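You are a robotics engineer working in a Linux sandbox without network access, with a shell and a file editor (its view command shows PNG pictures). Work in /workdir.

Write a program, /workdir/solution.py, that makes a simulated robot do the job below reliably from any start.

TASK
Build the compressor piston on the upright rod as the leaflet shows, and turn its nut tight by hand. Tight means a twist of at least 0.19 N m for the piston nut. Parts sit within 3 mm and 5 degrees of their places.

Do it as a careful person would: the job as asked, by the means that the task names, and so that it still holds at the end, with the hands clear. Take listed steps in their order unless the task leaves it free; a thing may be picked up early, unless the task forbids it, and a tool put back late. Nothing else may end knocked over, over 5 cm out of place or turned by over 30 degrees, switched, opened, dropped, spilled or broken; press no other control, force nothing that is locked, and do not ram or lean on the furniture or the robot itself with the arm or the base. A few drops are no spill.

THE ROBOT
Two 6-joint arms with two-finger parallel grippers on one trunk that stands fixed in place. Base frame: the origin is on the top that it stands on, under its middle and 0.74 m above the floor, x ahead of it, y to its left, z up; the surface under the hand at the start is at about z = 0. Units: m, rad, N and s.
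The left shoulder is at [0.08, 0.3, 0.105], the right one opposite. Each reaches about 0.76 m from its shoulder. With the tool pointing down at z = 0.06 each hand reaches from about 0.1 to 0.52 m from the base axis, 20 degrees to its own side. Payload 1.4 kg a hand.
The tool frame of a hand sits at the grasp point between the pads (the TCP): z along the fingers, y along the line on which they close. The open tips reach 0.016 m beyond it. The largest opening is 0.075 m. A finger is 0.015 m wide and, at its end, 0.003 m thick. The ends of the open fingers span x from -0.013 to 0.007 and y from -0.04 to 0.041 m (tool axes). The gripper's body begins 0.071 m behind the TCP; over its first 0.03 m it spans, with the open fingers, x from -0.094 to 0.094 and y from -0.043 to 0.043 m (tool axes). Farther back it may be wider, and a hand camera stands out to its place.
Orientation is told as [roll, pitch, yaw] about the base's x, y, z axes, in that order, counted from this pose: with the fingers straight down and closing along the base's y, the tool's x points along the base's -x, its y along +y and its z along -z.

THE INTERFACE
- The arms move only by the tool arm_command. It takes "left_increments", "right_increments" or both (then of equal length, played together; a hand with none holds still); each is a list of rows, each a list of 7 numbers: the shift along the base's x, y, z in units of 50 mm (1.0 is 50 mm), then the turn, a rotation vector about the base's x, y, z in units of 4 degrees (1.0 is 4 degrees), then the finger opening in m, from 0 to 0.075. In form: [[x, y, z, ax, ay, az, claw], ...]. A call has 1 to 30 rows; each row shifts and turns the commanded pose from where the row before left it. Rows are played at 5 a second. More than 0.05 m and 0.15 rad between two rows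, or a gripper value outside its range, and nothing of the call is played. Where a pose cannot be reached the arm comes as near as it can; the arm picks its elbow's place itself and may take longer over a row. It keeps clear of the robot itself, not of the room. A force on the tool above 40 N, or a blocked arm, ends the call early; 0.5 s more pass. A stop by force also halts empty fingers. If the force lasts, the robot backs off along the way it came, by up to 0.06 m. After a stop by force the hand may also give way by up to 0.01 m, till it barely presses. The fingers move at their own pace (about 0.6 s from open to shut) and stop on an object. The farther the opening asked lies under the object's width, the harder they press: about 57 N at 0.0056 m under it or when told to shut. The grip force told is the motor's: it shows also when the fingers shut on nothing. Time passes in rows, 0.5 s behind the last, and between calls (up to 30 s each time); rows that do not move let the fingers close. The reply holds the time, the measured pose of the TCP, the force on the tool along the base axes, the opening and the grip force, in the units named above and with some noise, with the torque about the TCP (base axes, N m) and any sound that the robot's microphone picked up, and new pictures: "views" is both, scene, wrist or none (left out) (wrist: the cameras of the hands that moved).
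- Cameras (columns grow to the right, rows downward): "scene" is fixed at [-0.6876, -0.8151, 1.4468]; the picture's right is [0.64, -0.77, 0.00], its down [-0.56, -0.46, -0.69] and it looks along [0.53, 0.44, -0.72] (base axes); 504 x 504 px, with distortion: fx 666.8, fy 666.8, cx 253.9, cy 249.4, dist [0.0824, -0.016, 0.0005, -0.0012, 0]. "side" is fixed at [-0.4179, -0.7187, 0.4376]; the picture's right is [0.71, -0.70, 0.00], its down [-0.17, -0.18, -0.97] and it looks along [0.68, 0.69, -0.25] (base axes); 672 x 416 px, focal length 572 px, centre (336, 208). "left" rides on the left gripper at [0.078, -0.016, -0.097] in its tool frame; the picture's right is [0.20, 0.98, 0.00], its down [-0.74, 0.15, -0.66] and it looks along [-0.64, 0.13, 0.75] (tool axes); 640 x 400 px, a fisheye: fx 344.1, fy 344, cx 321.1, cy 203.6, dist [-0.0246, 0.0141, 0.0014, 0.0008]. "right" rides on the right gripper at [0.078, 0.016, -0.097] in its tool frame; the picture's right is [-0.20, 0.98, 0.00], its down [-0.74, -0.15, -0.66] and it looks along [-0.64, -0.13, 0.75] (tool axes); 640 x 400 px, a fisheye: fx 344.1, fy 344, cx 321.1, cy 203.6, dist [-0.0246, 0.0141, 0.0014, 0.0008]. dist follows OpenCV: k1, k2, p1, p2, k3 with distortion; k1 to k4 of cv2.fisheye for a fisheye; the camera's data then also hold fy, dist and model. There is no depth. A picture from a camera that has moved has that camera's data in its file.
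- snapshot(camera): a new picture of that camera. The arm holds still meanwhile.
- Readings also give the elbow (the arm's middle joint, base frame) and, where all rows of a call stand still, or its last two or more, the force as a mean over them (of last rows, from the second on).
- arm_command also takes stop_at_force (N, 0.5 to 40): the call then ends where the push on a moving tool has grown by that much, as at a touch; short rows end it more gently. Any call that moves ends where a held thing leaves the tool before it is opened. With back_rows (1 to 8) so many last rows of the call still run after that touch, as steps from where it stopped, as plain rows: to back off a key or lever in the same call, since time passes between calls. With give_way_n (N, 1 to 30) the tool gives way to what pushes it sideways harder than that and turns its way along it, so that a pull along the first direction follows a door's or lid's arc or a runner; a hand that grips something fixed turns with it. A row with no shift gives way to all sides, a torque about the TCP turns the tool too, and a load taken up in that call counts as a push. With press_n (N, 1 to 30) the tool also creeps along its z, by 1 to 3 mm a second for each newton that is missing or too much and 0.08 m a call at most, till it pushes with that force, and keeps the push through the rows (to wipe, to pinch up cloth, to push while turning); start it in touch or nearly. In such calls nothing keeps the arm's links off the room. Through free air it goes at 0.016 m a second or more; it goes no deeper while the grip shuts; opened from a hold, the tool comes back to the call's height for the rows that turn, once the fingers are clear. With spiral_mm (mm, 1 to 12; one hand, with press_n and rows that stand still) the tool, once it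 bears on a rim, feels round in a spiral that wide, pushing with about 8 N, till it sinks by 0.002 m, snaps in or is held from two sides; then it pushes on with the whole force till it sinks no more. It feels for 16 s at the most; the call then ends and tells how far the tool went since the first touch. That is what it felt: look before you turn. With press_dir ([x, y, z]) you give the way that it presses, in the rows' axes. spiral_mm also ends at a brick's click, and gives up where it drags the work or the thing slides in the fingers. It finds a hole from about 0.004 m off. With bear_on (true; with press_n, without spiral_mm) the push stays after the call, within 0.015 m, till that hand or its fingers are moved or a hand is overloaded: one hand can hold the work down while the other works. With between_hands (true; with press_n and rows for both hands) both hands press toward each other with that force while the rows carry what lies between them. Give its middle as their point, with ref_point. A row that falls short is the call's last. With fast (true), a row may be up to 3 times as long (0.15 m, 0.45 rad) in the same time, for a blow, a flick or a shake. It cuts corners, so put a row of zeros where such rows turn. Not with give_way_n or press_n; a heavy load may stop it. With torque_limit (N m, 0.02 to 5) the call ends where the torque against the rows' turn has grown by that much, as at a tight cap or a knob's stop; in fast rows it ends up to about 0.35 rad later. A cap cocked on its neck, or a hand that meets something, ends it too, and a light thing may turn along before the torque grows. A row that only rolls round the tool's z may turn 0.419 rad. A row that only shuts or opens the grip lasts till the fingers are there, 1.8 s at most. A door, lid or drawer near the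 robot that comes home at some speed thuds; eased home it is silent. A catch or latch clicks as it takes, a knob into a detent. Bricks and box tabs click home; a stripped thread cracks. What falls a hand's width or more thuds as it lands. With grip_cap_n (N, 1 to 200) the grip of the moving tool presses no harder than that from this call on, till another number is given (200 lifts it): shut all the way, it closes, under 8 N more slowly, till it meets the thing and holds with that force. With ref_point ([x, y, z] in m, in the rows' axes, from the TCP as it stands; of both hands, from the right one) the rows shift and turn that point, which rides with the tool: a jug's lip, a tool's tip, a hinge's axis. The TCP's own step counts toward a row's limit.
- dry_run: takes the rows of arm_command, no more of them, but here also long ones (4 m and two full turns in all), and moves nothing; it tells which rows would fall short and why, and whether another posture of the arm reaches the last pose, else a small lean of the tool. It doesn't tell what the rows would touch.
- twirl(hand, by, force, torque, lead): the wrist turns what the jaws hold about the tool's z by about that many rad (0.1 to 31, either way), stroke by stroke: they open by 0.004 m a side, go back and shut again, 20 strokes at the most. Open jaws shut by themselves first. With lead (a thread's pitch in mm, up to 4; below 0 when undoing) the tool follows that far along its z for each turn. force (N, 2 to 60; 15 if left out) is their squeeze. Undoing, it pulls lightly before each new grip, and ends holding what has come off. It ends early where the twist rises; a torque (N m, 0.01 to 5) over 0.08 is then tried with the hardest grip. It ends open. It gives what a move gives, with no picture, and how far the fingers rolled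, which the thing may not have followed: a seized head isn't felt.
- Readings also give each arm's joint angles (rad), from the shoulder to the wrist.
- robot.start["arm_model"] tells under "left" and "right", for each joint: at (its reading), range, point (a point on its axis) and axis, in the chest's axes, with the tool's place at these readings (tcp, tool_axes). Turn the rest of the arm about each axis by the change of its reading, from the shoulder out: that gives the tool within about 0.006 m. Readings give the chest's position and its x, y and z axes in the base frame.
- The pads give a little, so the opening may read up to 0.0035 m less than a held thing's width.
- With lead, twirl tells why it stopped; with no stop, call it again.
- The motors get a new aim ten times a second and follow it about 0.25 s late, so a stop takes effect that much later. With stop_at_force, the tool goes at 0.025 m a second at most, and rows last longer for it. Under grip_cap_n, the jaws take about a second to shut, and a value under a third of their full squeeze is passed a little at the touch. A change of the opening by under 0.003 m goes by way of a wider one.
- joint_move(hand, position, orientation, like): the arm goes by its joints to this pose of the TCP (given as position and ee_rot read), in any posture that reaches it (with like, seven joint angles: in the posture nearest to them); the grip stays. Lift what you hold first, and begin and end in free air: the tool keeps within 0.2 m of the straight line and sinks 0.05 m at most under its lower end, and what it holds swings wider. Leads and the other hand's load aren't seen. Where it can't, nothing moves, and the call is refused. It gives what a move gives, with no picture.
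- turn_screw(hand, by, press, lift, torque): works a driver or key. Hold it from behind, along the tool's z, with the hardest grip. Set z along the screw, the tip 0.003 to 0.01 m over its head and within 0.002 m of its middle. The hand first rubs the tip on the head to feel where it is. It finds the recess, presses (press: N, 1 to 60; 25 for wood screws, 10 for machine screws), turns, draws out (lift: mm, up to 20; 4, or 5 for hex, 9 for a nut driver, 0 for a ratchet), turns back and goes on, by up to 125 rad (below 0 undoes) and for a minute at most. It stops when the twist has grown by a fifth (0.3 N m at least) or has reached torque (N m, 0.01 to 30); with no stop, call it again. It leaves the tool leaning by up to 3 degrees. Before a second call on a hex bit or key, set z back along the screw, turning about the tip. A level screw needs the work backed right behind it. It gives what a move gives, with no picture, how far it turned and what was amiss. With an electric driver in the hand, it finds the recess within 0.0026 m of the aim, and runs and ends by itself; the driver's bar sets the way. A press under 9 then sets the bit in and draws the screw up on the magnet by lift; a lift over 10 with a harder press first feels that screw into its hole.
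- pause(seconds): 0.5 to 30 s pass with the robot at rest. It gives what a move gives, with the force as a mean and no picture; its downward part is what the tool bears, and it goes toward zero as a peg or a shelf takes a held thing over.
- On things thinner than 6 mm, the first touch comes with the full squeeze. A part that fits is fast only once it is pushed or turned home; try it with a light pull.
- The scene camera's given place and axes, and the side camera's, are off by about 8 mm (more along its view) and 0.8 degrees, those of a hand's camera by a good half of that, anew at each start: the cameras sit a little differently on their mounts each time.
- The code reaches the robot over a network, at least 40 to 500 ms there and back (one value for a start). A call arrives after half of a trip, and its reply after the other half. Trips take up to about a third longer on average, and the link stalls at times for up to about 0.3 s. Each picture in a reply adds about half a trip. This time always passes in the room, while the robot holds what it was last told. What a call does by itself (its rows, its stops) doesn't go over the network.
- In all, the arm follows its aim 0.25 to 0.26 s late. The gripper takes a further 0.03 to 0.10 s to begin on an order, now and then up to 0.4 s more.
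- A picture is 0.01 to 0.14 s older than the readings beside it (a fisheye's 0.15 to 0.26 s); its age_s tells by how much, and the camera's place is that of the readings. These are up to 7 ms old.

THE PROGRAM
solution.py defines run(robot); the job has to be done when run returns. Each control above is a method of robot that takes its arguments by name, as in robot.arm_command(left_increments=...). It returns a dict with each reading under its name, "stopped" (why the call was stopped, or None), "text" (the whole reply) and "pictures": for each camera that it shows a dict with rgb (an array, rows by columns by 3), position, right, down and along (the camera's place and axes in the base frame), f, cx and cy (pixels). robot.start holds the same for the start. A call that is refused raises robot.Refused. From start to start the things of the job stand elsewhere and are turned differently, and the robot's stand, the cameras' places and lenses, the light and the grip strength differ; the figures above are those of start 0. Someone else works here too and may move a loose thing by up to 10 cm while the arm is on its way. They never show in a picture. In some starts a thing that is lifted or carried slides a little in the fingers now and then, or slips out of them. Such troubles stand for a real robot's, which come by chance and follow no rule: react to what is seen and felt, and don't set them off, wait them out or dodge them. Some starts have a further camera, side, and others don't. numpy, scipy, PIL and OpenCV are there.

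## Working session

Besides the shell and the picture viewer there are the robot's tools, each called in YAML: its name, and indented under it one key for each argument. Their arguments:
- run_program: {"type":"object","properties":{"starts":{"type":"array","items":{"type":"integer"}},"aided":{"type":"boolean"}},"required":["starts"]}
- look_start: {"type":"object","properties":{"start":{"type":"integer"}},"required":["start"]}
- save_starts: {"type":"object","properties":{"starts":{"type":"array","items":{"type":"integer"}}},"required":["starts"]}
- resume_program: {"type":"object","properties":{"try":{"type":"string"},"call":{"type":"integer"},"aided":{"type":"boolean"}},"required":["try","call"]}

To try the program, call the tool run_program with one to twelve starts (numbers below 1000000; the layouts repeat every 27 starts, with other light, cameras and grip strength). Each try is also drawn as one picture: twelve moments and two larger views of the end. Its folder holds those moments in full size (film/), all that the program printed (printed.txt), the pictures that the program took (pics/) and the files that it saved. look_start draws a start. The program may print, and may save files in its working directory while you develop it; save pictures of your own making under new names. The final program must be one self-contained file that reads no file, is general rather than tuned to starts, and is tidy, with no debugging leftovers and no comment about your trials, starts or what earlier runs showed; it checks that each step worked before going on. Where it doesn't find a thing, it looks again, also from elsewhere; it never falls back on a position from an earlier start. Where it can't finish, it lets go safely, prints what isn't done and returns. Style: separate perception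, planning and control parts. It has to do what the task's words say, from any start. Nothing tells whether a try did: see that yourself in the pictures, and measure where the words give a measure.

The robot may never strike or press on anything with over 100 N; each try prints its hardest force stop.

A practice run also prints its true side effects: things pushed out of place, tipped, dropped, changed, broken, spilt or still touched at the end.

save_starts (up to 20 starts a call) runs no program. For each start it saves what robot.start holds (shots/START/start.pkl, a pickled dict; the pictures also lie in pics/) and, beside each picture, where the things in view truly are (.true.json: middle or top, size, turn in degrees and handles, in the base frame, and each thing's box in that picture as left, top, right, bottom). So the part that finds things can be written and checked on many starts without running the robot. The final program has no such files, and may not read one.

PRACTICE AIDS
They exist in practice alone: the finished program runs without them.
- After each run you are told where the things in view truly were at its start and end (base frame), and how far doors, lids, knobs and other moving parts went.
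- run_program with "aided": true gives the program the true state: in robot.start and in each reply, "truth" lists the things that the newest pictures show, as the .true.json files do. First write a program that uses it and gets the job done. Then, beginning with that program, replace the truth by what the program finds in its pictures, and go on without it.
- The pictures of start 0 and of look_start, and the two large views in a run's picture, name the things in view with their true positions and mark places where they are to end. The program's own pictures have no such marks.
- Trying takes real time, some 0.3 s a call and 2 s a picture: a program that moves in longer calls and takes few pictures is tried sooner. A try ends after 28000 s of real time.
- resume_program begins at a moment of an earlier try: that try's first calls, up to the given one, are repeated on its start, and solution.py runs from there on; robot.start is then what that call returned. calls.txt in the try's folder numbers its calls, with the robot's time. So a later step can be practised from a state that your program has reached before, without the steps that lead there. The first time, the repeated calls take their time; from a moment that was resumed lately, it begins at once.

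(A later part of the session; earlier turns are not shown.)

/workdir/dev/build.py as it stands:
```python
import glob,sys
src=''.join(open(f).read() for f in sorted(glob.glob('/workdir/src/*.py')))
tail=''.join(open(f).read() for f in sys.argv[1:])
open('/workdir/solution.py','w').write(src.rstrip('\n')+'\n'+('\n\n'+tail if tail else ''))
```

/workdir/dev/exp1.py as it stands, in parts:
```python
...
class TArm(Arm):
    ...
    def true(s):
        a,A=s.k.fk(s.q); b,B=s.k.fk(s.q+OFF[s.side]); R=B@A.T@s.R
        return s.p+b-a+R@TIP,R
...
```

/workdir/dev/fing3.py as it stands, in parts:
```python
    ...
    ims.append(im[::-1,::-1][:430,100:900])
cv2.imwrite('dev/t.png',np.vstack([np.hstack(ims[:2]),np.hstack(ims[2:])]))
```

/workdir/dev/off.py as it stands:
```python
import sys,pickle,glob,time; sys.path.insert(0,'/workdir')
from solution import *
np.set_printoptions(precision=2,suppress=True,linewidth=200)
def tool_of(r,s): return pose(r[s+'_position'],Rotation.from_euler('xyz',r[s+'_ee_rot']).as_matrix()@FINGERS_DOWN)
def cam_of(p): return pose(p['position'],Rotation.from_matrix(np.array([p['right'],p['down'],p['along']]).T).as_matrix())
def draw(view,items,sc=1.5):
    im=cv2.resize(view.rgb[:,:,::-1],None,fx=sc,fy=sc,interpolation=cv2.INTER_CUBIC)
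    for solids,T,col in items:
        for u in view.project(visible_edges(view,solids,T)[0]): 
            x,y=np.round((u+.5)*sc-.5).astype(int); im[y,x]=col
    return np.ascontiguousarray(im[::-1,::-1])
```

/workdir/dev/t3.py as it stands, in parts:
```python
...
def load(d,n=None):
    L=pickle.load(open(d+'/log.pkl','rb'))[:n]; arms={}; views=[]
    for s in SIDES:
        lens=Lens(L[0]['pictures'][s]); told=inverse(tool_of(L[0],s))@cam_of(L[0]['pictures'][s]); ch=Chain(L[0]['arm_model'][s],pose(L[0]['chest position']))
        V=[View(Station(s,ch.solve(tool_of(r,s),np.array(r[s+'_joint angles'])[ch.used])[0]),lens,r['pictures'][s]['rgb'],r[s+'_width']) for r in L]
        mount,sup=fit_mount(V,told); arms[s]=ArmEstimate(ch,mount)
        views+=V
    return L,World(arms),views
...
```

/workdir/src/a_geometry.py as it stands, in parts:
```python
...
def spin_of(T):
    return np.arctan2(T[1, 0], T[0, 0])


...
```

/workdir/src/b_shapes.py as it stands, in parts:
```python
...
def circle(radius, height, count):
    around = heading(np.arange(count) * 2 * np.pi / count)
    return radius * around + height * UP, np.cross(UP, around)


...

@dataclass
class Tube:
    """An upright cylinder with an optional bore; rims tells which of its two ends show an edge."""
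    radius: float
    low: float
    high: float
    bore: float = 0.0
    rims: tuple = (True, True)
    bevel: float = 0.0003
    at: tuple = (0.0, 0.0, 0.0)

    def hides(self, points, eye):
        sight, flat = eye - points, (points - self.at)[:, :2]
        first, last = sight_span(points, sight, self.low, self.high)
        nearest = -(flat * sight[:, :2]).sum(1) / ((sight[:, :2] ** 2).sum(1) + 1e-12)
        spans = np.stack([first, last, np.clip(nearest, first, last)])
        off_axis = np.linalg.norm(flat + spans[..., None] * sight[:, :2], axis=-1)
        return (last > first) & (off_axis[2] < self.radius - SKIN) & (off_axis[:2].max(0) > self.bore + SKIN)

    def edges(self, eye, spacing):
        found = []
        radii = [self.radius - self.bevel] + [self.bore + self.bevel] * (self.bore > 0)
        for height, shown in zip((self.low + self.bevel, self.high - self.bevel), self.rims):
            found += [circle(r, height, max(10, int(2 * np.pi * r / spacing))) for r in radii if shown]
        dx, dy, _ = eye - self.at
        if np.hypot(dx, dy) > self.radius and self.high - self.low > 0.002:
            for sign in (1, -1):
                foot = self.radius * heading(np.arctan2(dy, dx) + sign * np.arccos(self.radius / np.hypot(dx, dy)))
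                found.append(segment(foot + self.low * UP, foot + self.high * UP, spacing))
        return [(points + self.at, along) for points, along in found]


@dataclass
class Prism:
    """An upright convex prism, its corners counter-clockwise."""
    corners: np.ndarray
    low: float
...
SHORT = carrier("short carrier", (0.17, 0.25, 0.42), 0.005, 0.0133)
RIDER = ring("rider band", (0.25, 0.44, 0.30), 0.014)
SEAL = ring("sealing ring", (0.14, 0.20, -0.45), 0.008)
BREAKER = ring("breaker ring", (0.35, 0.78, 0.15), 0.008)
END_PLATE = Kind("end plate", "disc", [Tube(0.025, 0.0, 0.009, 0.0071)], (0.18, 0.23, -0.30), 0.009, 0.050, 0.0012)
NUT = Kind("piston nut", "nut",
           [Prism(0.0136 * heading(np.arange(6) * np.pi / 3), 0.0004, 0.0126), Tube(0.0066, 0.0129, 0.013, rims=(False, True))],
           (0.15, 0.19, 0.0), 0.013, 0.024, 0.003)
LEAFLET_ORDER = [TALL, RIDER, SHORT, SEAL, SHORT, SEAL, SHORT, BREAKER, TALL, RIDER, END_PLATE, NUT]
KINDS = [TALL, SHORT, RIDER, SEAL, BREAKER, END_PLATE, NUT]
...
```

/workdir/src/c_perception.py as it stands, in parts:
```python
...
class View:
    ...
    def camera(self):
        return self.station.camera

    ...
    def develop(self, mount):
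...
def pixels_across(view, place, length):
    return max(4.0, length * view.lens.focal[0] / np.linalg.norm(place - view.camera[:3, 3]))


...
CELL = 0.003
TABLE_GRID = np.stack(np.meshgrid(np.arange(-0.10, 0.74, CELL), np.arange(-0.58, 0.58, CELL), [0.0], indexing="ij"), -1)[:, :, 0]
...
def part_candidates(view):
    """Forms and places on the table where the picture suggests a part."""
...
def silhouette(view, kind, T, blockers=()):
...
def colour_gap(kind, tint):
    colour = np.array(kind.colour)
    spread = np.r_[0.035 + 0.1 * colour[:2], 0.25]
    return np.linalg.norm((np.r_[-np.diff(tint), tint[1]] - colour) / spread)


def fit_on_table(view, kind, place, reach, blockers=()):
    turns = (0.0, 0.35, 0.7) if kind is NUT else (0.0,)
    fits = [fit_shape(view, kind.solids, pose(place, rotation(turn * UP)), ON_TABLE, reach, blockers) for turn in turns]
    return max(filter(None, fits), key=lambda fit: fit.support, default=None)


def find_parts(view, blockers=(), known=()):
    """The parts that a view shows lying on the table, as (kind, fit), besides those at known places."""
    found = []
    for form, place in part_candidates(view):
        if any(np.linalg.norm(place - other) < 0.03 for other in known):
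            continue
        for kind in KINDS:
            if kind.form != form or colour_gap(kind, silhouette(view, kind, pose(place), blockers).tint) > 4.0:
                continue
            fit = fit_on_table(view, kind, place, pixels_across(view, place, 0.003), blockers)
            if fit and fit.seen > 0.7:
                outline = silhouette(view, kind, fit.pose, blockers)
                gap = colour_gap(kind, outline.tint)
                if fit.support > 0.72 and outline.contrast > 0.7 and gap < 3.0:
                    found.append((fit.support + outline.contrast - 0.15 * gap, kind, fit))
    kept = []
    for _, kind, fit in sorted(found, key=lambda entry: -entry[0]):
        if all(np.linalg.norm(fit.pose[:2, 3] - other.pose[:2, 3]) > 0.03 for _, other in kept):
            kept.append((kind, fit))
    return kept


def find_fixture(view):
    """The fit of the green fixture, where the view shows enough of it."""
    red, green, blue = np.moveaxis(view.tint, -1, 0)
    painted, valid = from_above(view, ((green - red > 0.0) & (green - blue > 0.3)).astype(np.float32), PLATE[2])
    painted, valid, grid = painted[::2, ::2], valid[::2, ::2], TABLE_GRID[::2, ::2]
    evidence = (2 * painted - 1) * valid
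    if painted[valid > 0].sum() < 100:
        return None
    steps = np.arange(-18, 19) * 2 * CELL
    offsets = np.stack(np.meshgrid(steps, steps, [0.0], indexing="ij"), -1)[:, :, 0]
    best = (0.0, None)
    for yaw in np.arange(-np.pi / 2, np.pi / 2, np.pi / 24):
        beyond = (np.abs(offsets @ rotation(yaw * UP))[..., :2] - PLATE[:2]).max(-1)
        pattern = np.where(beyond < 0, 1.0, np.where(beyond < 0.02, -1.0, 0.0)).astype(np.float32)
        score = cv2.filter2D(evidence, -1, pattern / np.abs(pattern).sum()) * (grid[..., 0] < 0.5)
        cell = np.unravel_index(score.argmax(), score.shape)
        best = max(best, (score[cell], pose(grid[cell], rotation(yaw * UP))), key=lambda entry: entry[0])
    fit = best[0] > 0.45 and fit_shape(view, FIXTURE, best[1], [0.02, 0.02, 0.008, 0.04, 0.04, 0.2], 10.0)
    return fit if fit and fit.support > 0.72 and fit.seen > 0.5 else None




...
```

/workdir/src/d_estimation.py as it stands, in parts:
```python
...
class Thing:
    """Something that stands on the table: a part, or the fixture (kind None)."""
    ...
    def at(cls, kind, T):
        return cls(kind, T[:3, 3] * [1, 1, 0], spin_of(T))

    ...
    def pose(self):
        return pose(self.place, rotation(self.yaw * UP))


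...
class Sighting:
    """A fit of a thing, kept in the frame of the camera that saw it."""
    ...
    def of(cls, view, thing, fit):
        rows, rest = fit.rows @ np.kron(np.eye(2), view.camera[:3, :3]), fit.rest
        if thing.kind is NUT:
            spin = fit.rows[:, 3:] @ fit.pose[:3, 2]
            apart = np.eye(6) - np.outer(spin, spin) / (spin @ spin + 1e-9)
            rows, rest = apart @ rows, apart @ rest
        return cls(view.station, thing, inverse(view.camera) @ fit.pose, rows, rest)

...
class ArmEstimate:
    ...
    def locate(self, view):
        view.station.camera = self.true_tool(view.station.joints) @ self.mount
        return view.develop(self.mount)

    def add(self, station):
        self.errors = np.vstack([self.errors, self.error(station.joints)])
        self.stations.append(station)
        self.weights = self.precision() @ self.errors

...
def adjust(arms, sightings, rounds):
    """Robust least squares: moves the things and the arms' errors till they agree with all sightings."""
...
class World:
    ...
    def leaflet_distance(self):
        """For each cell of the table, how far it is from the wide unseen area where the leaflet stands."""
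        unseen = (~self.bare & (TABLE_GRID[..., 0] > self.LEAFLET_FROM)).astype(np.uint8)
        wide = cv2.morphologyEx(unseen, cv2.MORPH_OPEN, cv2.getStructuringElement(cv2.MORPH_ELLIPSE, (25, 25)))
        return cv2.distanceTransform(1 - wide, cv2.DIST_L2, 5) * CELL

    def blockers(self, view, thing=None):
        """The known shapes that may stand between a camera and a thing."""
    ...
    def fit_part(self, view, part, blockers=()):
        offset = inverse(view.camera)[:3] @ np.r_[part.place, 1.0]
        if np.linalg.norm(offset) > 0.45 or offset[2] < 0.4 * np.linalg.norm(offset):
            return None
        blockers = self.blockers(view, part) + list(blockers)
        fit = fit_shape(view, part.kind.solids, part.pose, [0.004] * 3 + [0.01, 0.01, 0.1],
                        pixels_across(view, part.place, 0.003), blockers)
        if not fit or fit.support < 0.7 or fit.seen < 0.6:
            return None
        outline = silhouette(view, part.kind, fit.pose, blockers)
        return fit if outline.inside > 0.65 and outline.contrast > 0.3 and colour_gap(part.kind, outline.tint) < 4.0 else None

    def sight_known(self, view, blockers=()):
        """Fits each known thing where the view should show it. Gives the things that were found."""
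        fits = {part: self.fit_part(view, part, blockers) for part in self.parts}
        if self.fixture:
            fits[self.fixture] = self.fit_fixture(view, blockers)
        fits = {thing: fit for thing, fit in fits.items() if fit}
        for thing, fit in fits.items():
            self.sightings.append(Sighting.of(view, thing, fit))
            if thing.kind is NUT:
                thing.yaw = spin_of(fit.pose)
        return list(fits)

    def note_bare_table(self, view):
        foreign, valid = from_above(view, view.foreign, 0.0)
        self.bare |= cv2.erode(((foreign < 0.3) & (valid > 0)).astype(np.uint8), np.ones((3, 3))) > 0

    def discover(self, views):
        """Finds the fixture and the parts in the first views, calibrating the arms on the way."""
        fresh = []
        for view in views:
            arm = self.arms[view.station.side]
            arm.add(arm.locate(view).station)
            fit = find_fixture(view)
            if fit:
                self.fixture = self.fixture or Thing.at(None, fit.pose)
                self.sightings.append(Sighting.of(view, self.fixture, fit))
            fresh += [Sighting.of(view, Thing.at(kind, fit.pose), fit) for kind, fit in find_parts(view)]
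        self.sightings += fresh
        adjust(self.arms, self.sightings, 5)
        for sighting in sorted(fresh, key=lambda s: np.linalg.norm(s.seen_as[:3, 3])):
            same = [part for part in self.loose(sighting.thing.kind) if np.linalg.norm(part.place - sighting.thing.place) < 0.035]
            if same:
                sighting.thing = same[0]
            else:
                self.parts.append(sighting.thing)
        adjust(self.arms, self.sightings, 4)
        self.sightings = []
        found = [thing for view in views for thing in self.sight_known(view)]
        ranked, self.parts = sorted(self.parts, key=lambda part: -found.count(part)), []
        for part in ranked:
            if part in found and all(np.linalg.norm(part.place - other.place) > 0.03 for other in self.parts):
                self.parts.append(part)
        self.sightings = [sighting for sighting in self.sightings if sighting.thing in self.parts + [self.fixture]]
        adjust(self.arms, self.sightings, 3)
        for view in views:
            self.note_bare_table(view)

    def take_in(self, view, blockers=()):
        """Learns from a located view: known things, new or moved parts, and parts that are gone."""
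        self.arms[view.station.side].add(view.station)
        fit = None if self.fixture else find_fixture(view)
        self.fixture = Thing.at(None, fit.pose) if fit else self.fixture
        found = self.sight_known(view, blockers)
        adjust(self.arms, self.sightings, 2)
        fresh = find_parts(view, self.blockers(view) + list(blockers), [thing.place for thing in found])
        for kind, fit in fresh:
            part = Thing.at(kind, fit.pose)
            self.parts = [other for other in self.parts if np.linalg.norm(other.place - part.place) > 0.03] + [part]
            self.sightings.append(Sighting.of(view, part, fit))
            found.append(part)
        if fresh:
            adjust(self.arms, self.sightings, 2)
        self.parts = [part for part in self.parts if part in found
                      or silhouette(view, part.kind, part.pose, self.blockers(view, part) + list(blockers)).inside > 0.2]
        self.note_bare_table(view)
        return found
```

```bash
cd /workdir && python - <<'E'
p='src/c_perception.py'; s=open(p).read()
old=s[s.index('def find_parts('):s.index('def find_fixture')]
new='''@dataclass
class Find:
    kind: Kind
    fit: Fit
    score: float


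def find_parts(view, blockers=(), known=()):
    """The parts that a view shows lying on the table, besides those at known places."""
    finds = []
    for form, place in part_candidates(view):
        if any(np.linalg.norm(place - other) < 0.03 for other in known):
            continue
        for kind in KINDS:
            if kind.form != form or colour_gap(kind, silhouette(view, kind, pose(place), blockers).tint) > 5.0:
                continue
            fit = fit_on_table(view, kind, place, pixels_across(view, place, 0.003), blockers)
            if fit and fit.seen > 0.7:
                outline = silhouette(view, kind, fit.pose, blockers)
                gap = colour_gap(kind, outline.tint)
                score = 3.0 * fit.support + outline.contrast - 0.15 * gap
                if fit.support > 0.72 and outline.contrast > 0.65 and gap < 4.2 and score > 2.9:
                    finds.append(Find(kind, fit, score))
    return spaced(sorted(finds, key=lambda find: -find.score), lambda find: find.fit.pose[:2, 3])


def spaced(ranked, place_of):
    """Of things that claim the same place, keeps the first."""
    kept = []
    for item in ranked:
        if all(np.linalg.norm(place_of(item) - place_of(other)) > 0.03 for other in kept):
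            kept.append(item)
    return kept


'''
s=s.replace(old,new); open(p,'w').write(s)
p='src/d_estimation.py'; s=open(p).read()
old=s[s.index('    def discover('):s.index('    def take_in(')]
new='''    def discover(self, views):
        """Finds the fixture and the parts in the first views, calibrating the arms on the way."""
        finds = []
        for view in views:
            arm = self.arms[view.station.side]
            arm.add(arm.locate(view).station)
            fit = find_fixture(view)
            if fit:
                self.fixture = self.fixture or Thing.at(None, fit.pose)
                self.sightings.append(Sighting.of(view, self.fixture, fit))
            finds += [(Sighting.of(view, Thing.at(find.kind, find.fit.pose), find.fit), find.score) for find in find_parts(view)]
        self.sightings += [sighting for sighting, _ in finds]
        adjust(self.arms, self.sightings, 5)
        votes = {}
        for sighting, score in sorted(finds, key=lambda find: np.linalg.norm(find[0].seen_as[:3, 3])):
            thing = sighting.thing
            sighting.thing = next((part for part in votes if part.kind is thing.kind
                                   and np.linalg.norm(part.place - thing.place) < 0.035), thing)
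            votes[sighting.thing] = votes.get(sighting.thing, 0.0) + score - 2.7
        adjust(self.arms, self.sightings, 4)
        self.parts, self.sightings = spaced(sorted(votes, key=lambda part: -votes[part]), lambda part: part.place), []
        found = [thing for view in views for thing in self.sight_known(view)]
        self.parts = [part for part in self.parts if part in found]
        adjust(self.arms, self.sightings, 3)
        for view in views:
            self.note_bare_table(view)

'''
s=s.replace(old,new)
s=s.replace('''        for kind, fit in fresh:
            part = Thing.at(kind, fit.pose)
            self.parts = [other for other in self.parts if np.linalg.norm(other.place - part.place) > 0.03] + [part]
            self.sightings.append(Sighting.of(view, part, fit))
''','''        for find in fresh:
            part = Thing.at(find.kind, find.fit.pose)
            self.parts = spaced([part] + self.parts, lambda other: other.place)
            self.sightings.append(Sighting.of(view, part, find.fit))
''')
s=s.replace("colour_gap(part.kind, outline.tint) < 4.0 else None","colour_gap(part.kind, outline.tint) < 5.0 else None")
open(p,'w').write(s)
p='src/b_shapes.py'; s=open(p).read()
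s=s.replace('(0.25, 0.44, 0.30), 0.014','(0.24, 0.44, 0.20), 0.014').replace('(0.15, 0.19, 0.0), 0.013','(0.17, 0.23, 0.16), 0.013').replace('(0.35, 0.78, 0.15)','(0.33, 0.76, 0.18)')
open(p,'w').write(s)
E
python dev/build.py; export OMP_NUM_THREADS=1; (python dev/t3.py 0 > dev/o0.txt 2>&1 &  python dev/t3.py 1 > dev/o1.txt 2>&1; wait); cat dev/o0.txt dev/o1.txt | cut -c1-9,17-45,61-
cat > dev/t12.py <<'E'
from off import *
ims=[]
for f in sorted(glob.glob('dev/w_start*.pkl')):
    w=pickle.load(open(f,'rb')); D=w.leaflet_distance()
    im=np.dstack([w.bare*120+60]*3).astype(np.uint8); im[D==0]=(0,0,200)
    for p in w.parts: cv2.circle(im,tuple(np.round((p.place[:2]-TABLE_GRID[0,0,:2])/CELL).astype(int)[::-1].tolist()),8,(0,255,0),1)
    L=pickle.load(open('shots/%s/start.pkl'%f[11:-4],'rb'))
    ims.append(cv2.putText(np.ascontiguousarray(im[::-1,::-1]),f[6:-4],(5,15),0,.5,(0,255,255)))
cv2.imwrite('dev/t.png',np.vstack([np.hstack(ims[i:i+4]) for i in (0,4,8)]))
E
python dev/t12.py
```

```text
start0 sc4 3 7 6 5 0 6 6 6 4 3 1] sd [10 chi [2.88 8.96] [] [('sealing ring', array([0.35, 0.1 ]))]
start10 s4 4 3 3 6 4 4 3 3 4 5 4] sd [12 chi [1.7  4.93] [] []
start12 s5 6 3 1 5 4 6 5 6 1 6 3] sd [10 chi [1.68 5.07] [] []
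start17 s[5 7 4 3 2 2 3 7 4 5 3 3] sd  12 chi [1.72 5.67] [] []
start3 sc 2 6 4 5 3 4 2 3 6 3 5] sd [0chi [1.96 4.94] [] []
start5 sc5 5 6 6 3 3 4 4 6 2 3 7] sd [12 chi [2.13 5.22] [] []
start1 sc 2 6 4 3 3 6 5 3 7 0 8] sd [00 chi [1.92 5.63] [] [('end plate', array([0.14, 0.27]))]
start11 s[5 6 4 2 6 1 7 4 4 6 3 2] sd  9 chi [2.  6.5] [] []
start14 s[4 5 4 2 4 0 4 3 5 4 8 7] sd  12 chi [2.12 7.18] [] [('sealing ring', array([ 0.48, -0.05]))]
start2 sc4 5 6 2 3 3 5 3 6 7 3 6] sd [12 chi [2.03 5.89] [] []
start4 sc 3 6 3 7 6 4 2 4 7 4 8] sd [02 chi [1.87 5.17] [] []
start8 sc 4 3 3 6 7 7 2 2 4 4 5] sd [02 chi [2.12 5.44] [] []
```

View /workdir/dev/t.png

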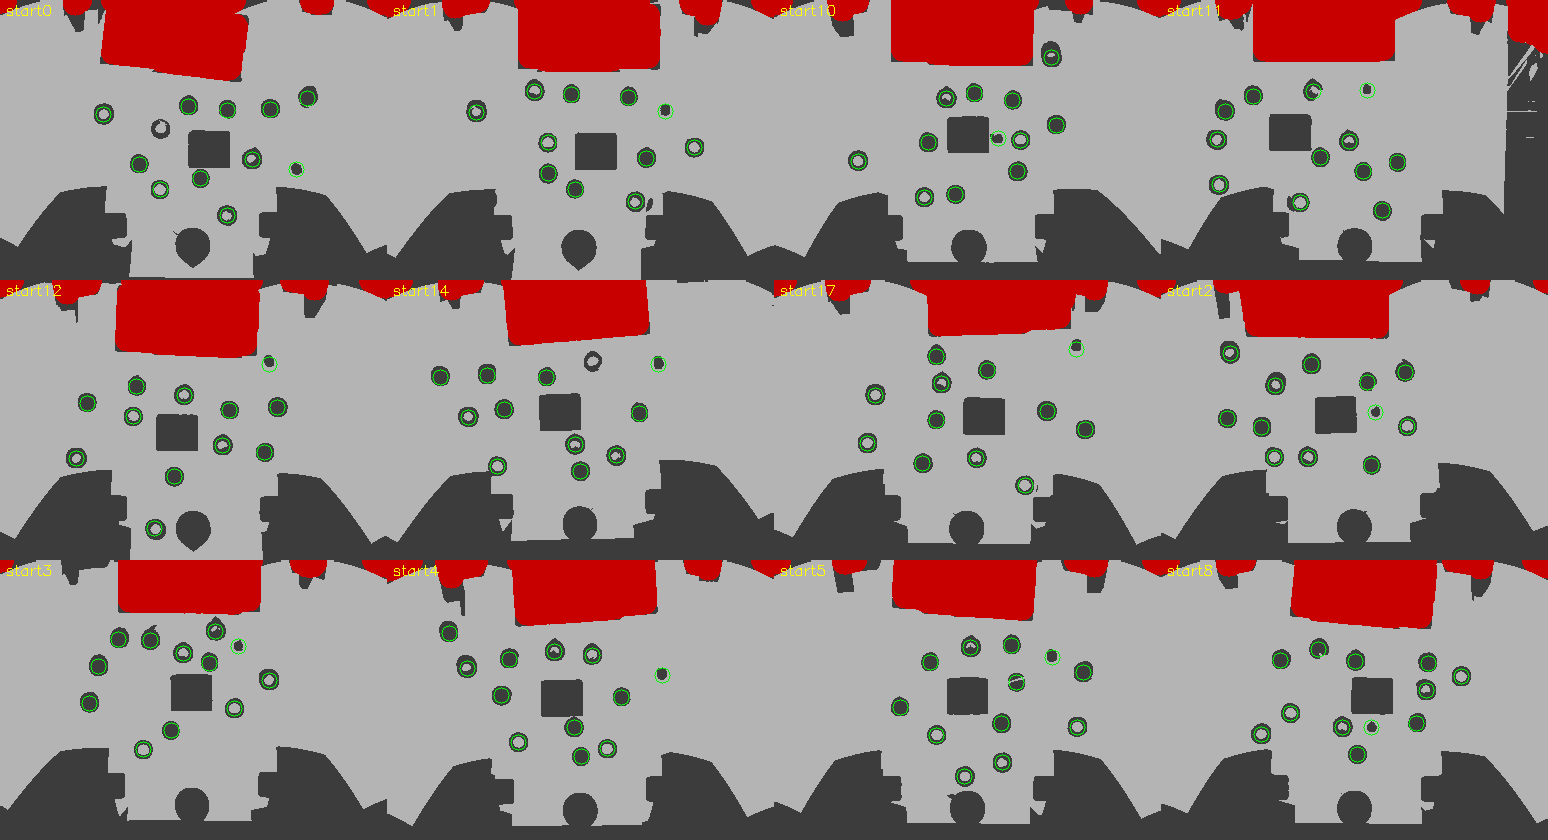

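```bash
cd /workdir && cat > dev/t13.py <<'E'
from t3 import *
d,P=[('runs/006_start0',(0.35,0.1)),('runs/006_start14',(0.48,-0.05))][int(sys.argv[1])]
L,w,views=load(d); w=pickle.load(open('dev/w_%s.pkl'%d[9:],'rb'))
for i,(v,st) in enumerate(zip(views,w.arms['left'].stations+w.arms['right'].stations)):
    v.station=st; v.develop(w.arms[st.side].mount)
    for f in find_parts(v,known=[p.place for p in w.parts]):
        s=silhouette(v,f.kind,f.fit.pose)
        print(d[9:],i,f.kind.name,f.fit.pose[:3,3]*1000,np.array([f.score,f.fit.support,s.inside,s.around,colour_gap(f.kind,s.tint)]))
E
export OMP_NUM_THREADS=1; (python dev/t13.py 0 >dev/o0.txt &  python dev/t13.py 1 > dev/o1.txt; wait); cat dev/o0.txt dev/o1.txt
```

```text
start0 4 sealing ring [351.71  96.88  -1.03] [3.62 0.93 0.96 0.01 0.85]
start0 5 sealing ring [352.73  96.2   -2.03] [3.65 0.93 0.97 0.   0.69]
start0 6 sealing ring [351.88  96.85  -1.62] [3.75 0.97 0.98 0.   0.86]
start14 14 sealing ring [493.41 -37.42  -2.09] [3.34 0.97 0.96 0.16 2.43]
start14 15 sealing ring [493.18 -37.76  -2.12] [3.23 0.91 0.93 0.09 2.21]
start14 16 sealing ring [491.27 -38.44  -0.12] [3.63 0.95 0.97 0.   1.29]
```

```bash
cd /workdir && cat > dev/t13.py <<'E'
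from t3 import *
d,P=[('runs/006_start0',(0.35,0.1)),('runs/006_start14',(0.48,-0.05))][int(sys.argv[1])]
L,w,views=load(d)
for i,v in enumerate(views):
    arm=w.arms[v.station.side]; arm.add(arm.locate(v).station)
    for f in find_parts(v):
        if np.linalg.norm(f.fit.pose[:2,3]-P)>.05: continue
        s=silhouette(v,f.kind,f.fit.pose)
        print(d[9:],i,f.kind.name,f.fit.pose[:3,3]*1000,np.array([f.score,f.fit.support,s.inside,s.around,colour_gap(f.kind,s.tint)]))
E
export OMP_NUM_THREADS=1; (python dev/t13.py 0 >dev/o0.txt &  python dev/t13.py 1 > dev/o1.txt; wait); cat dev/o0.txt dev/o1.txt
```

```text
(no output)
```

```bash
cd /workdir && python - <<'E'
p='src/d_estimation.py'; s=open(p).read()
old=s[s.index('        self.parts, self.sightings = spaced('):]
new='''        self.parts, self.sightings = spaced(sorted(votes, key=lambda part: -votes[part]), lambda part: part.place), []
        found = [self.sight_known(view) for view in views]
        self.parts = [part for part in self.parts if any(part in things for things in found)]
        adjust(self.arms, self.sightings, 3)
        for view, things in zip(views, found):
            self.sight_new(view, things)
            self.note_bare_table(view)
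        adjust(self.arms, self.sightings, 2)

    def sight_new(self, view, found, blockers=()):
        """Adds the parts that a view shows besides the found ones. A clear find ousts what was thought to lie there."""
        fresh = []
        for find in find_parts(view, self.blockers(view) + list(blockers), [thing.place for thing in found]):
            part = Thing.at(find.kind, find.fit.pose)
            rivals = [other for other in self.parts if np.linalg.norm(other.place - part.place) < 0.03]
            if not rivals or find.score > 3.3:
                self.parts = [other for other in self.parts if other not in rivals] + [part]
                self.sightings.append(Sighting.of(view, part, find.fit))
                fresh.append(part)
        return fresh

    def take_in(self, view, blockers=()):
        """Learns from a located view: known things, new or moved parts, and parts that are gone."""
        self.arms[view.station.side].add(view.station)
        fit = None if self.fixture else find_fixture(view)
        self.fixture = Thing.at(None, fit.pose) if fit else self.fixture
        found = self.sight_known(view, blockers)
        adjust(self.arms, self.sightings, 2)
        fresh = self.sight_new(view, found, blockers)
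        if fresh:
            adjust(self.arms, self.sightings, 2)
        self.parts = [part for part in self.parts if part in found + fresh
                      or silhouette(view, part.kind, part.pose, self.blockers(view, part) + list(blockers)).inside > 0.2]
        self.note_bare_table(view)
        return found + fresh
'''
s=s.replace(old,new); open(p,'w').write(s)
E
python dev/build.py; export OMP_NUM_THREADS=1; (python dev/t3.py 0 > dev/o0.txt 2>&1 &  python dev/t3.py 1 > dev/o1.txt 2>&1; wait); cat dev/o0.txt dev/o1.txt | sed 's/sd.*chi//'; python - <<'E'
import json,glob
for i in range(20):
    T={}
    for f in glob.glob('/workdir/shots/%d/pics/*.true.json'%i):
        d=json.load(open(f))
        for t in (d if isinstance(d,list) else d['things']): T[tuple(t['centre'])]=t
    if i==0: print(set(t['name'] for t in T.values()), list(T.values())[0])
    print(i,len(T),end='; ')
E
```

```text
start0 sc -1.6 [1 3 7 6 1 1 6 6 1 4 1 1]  [2.93 8.64] [] []
start10 sc 0.8 [1 4 1 3 1 4 4 1 1 1 5 1]  [1.67 4.76] [] []
start12 sc -0.2 [5 6 1 1 5 4 1 1 6 1 6 1]  [1.57 5.28] [] []
start17 sc -1.3 [1 7 1 3 1 2 3 7 4 1 1 1]  [2.   5.03] [] []
start3 sc 0.5 [7 1 6 4 1 3 1 1 1 6 3 1]  [1.74 4.64] [] []
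start5 sc 0.0 [5 5 1 6 1 3 4 4 6 1 1 7]  [2.12 5.31] [] []
start1 sc 1.2 [6 1 1 4 1 3 6 1 1 7 0 8]  [2.02 5.43] [] [('end plate', array([0.14, 0.27]))]
start11 sc -1.5 [1 6 1 2 1 1 7 4 4 1 1 1]  [1.91 6.23] [] []
start14 sc -3.8 [4 1 1 2 1 1 1 3 5 4 8 1]  [2.08 6.2 ] [] []
start2 sc -0.1 [1 1 6 2 3 3 1 1 6 7 3 1]  [1.94 6.19] [] []
start4 sc 0.1 [5 1 6 3 7 6 1 1 4 7 1 8]  [1.83 4.29] [] []
start8 sc 0.4 [1 4 1 3 6 7 7 2 1 4 4 5]  [2.21 5.47] [] []
{'rider band', 'end plate', 'short carrier', 'leaflet', 'tall carrier', 'sealing ring', 'piston nut', 'breaker ring'} {'name': 'tall carrier', 'centre': [0.418, 0.012, 0.01], 'size': [0.05, 0.05, 0.02], 'yaw': -158.0, 'tilt': 0, 'foot_top_z': [0.0, 0.02], 'box': [-25, 51, 36, 125]}
0 13; 1 13; 2 13; 3 13; 4 13; 5 13; 6 13; 7 13; 8 13; 9 13; 10 13; 11 13; 12 13; 13 13; 14 13; 15 13; 16 13; 17 13; 18 13; 19 13; 
```

```bash
cd /workdir && python - <<'E'
p='src/d_estimation.py'; s=open(p).read()
old=s[s.index('    def sight_new('):s.index('    def take_in(')]
new='''    def sight_new(self, view, found, blockers=()):
        """Adds the parts that a view shows besides the found ones. A clear find ousts what was thought to lie there."""
        fresh = []
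        for find in find_parts(view, self.blockers(view) + list(blockers), [thing.place for thing in found]):
            part = Thing.at(find.kind, find.fit.pose)
            doubt = 0.025 * np.linalg.norm(part.place - view.camera[:3, 3])
            rivals = [other for other in self.parts if np.linalg.norm(other.place - part.place) < 0.03]
            if rivals and rivals[0].kind is part.kind and np.linalg.norm(rivals[0].place - part.place) < doubt:
                part = rivals[0]
            elif rivals and find.score < 3.3:
                continue
            self.parts = [other for other in self.parts if other not in rivals] + [part]
            self.sight(view, part, find.fit)
            fresh.append(part)
        return fresh

'''
s=s.replace(old,new)
s=s.replace('''            self.sightings.append(Sighting.of(view, thing, fit))
            if thing.kind is NUT:
                thing.yaw = spin_of(fit.pose)
        return list(fits)
''','''            self.sight(view, thing, fit)
        return list(fits)
''')
s=s.replace('''    def sight_known(self''','''    def sight(self, view, thing, fit):
        self.sightings.append(Sighting.of(view, thing, fit))
        if thing.kind is NUT:
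            thing.yaw = spin_of(fit.pose)

    def sight_known(self''')
open(p,'w').write(s)
E
python dev/build.py; export OMP_NUM_THREADS=1; time (python dev/t3.py 0 > dev/o0.txt 2>&1 &  python dev/t3.py 1 > dev/o1.txt 2>&1; wait); cat dev/o0.txt dev/o1.txt
```

```text
start0 sc -1.3 [9 3 7 6 8 3 6 6 7 4 6 2] sd [0.62 0.29] fix 10 chi [3.58 9.03] [] []
start10 sc 0.4 [ 5  4 10  3  7  4  4  5  5  7  5  5] sd [0.31 0.28] fix 12 chi [2.03 5.92] [] []
start12 sc -0.4 [ 5  6  5  1  5  4  8 10  6  1  6  4] sd [0.55 0.43] fix 10 chi [1.62 7.1 ] [] []
start17 sc -0.9 [6 7 5 3 9 4 3 7 4 7 7 6] sd [0.46 0.32] fix 12 chi [2.34 7.12] [] []
start3 sc -0.1 [ 7  4  6  4  6  3 10 10  7  6  3  7] sd [0.37 0.25] fix 12 chi [2.33 6.77] [] []
start5 sc -0.7 [5 5 7 6 7 3 4 4 6 4 4 7] sd [0.42 0.32] fix 12 chi [2.34 7.22] [] []
start1 sc 0.2 [6 3 8 5 9 3 6 7 4 7 0 8] sd [0.4  0.34] fix 10 chi [2.15 6.46] [] [('end plate', array([0.14, 0.27]))]
start11 sc -1.1 [ 6  6  6  2  7  3  7  4  4  8  4 10] sd [0.27 0.45] fix 9 chi [2.25 6.59] [] []
start14 sc -2.9 [ 4  6 10  4  6  3  5  3  5  4  8  8] sd [0.47 0.7 ] fix 12 chi [2.36 7.23] [] []
start2 sc -0.5 [7 6 6 2 3 4 6 5 6 7 3 7] sd [0.33 0.29] fix 12 chi [2.31 6.77] [] []
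start4 sc 0.0 [5 7 6 6 8 6 6 7 4 7 6 8] sd [0.33 0.38] fix 12 chi [2.1  5.33] [] []
start8 sc 0.2 [7 4 5 3 6 7 7 2 7 4 4 5] sd [0.34 0.3 ] fix 12 chi [2.44 5.5 ] [] []
real	5m7.112s
user	9m51.360s
sys	0m2.794s
```

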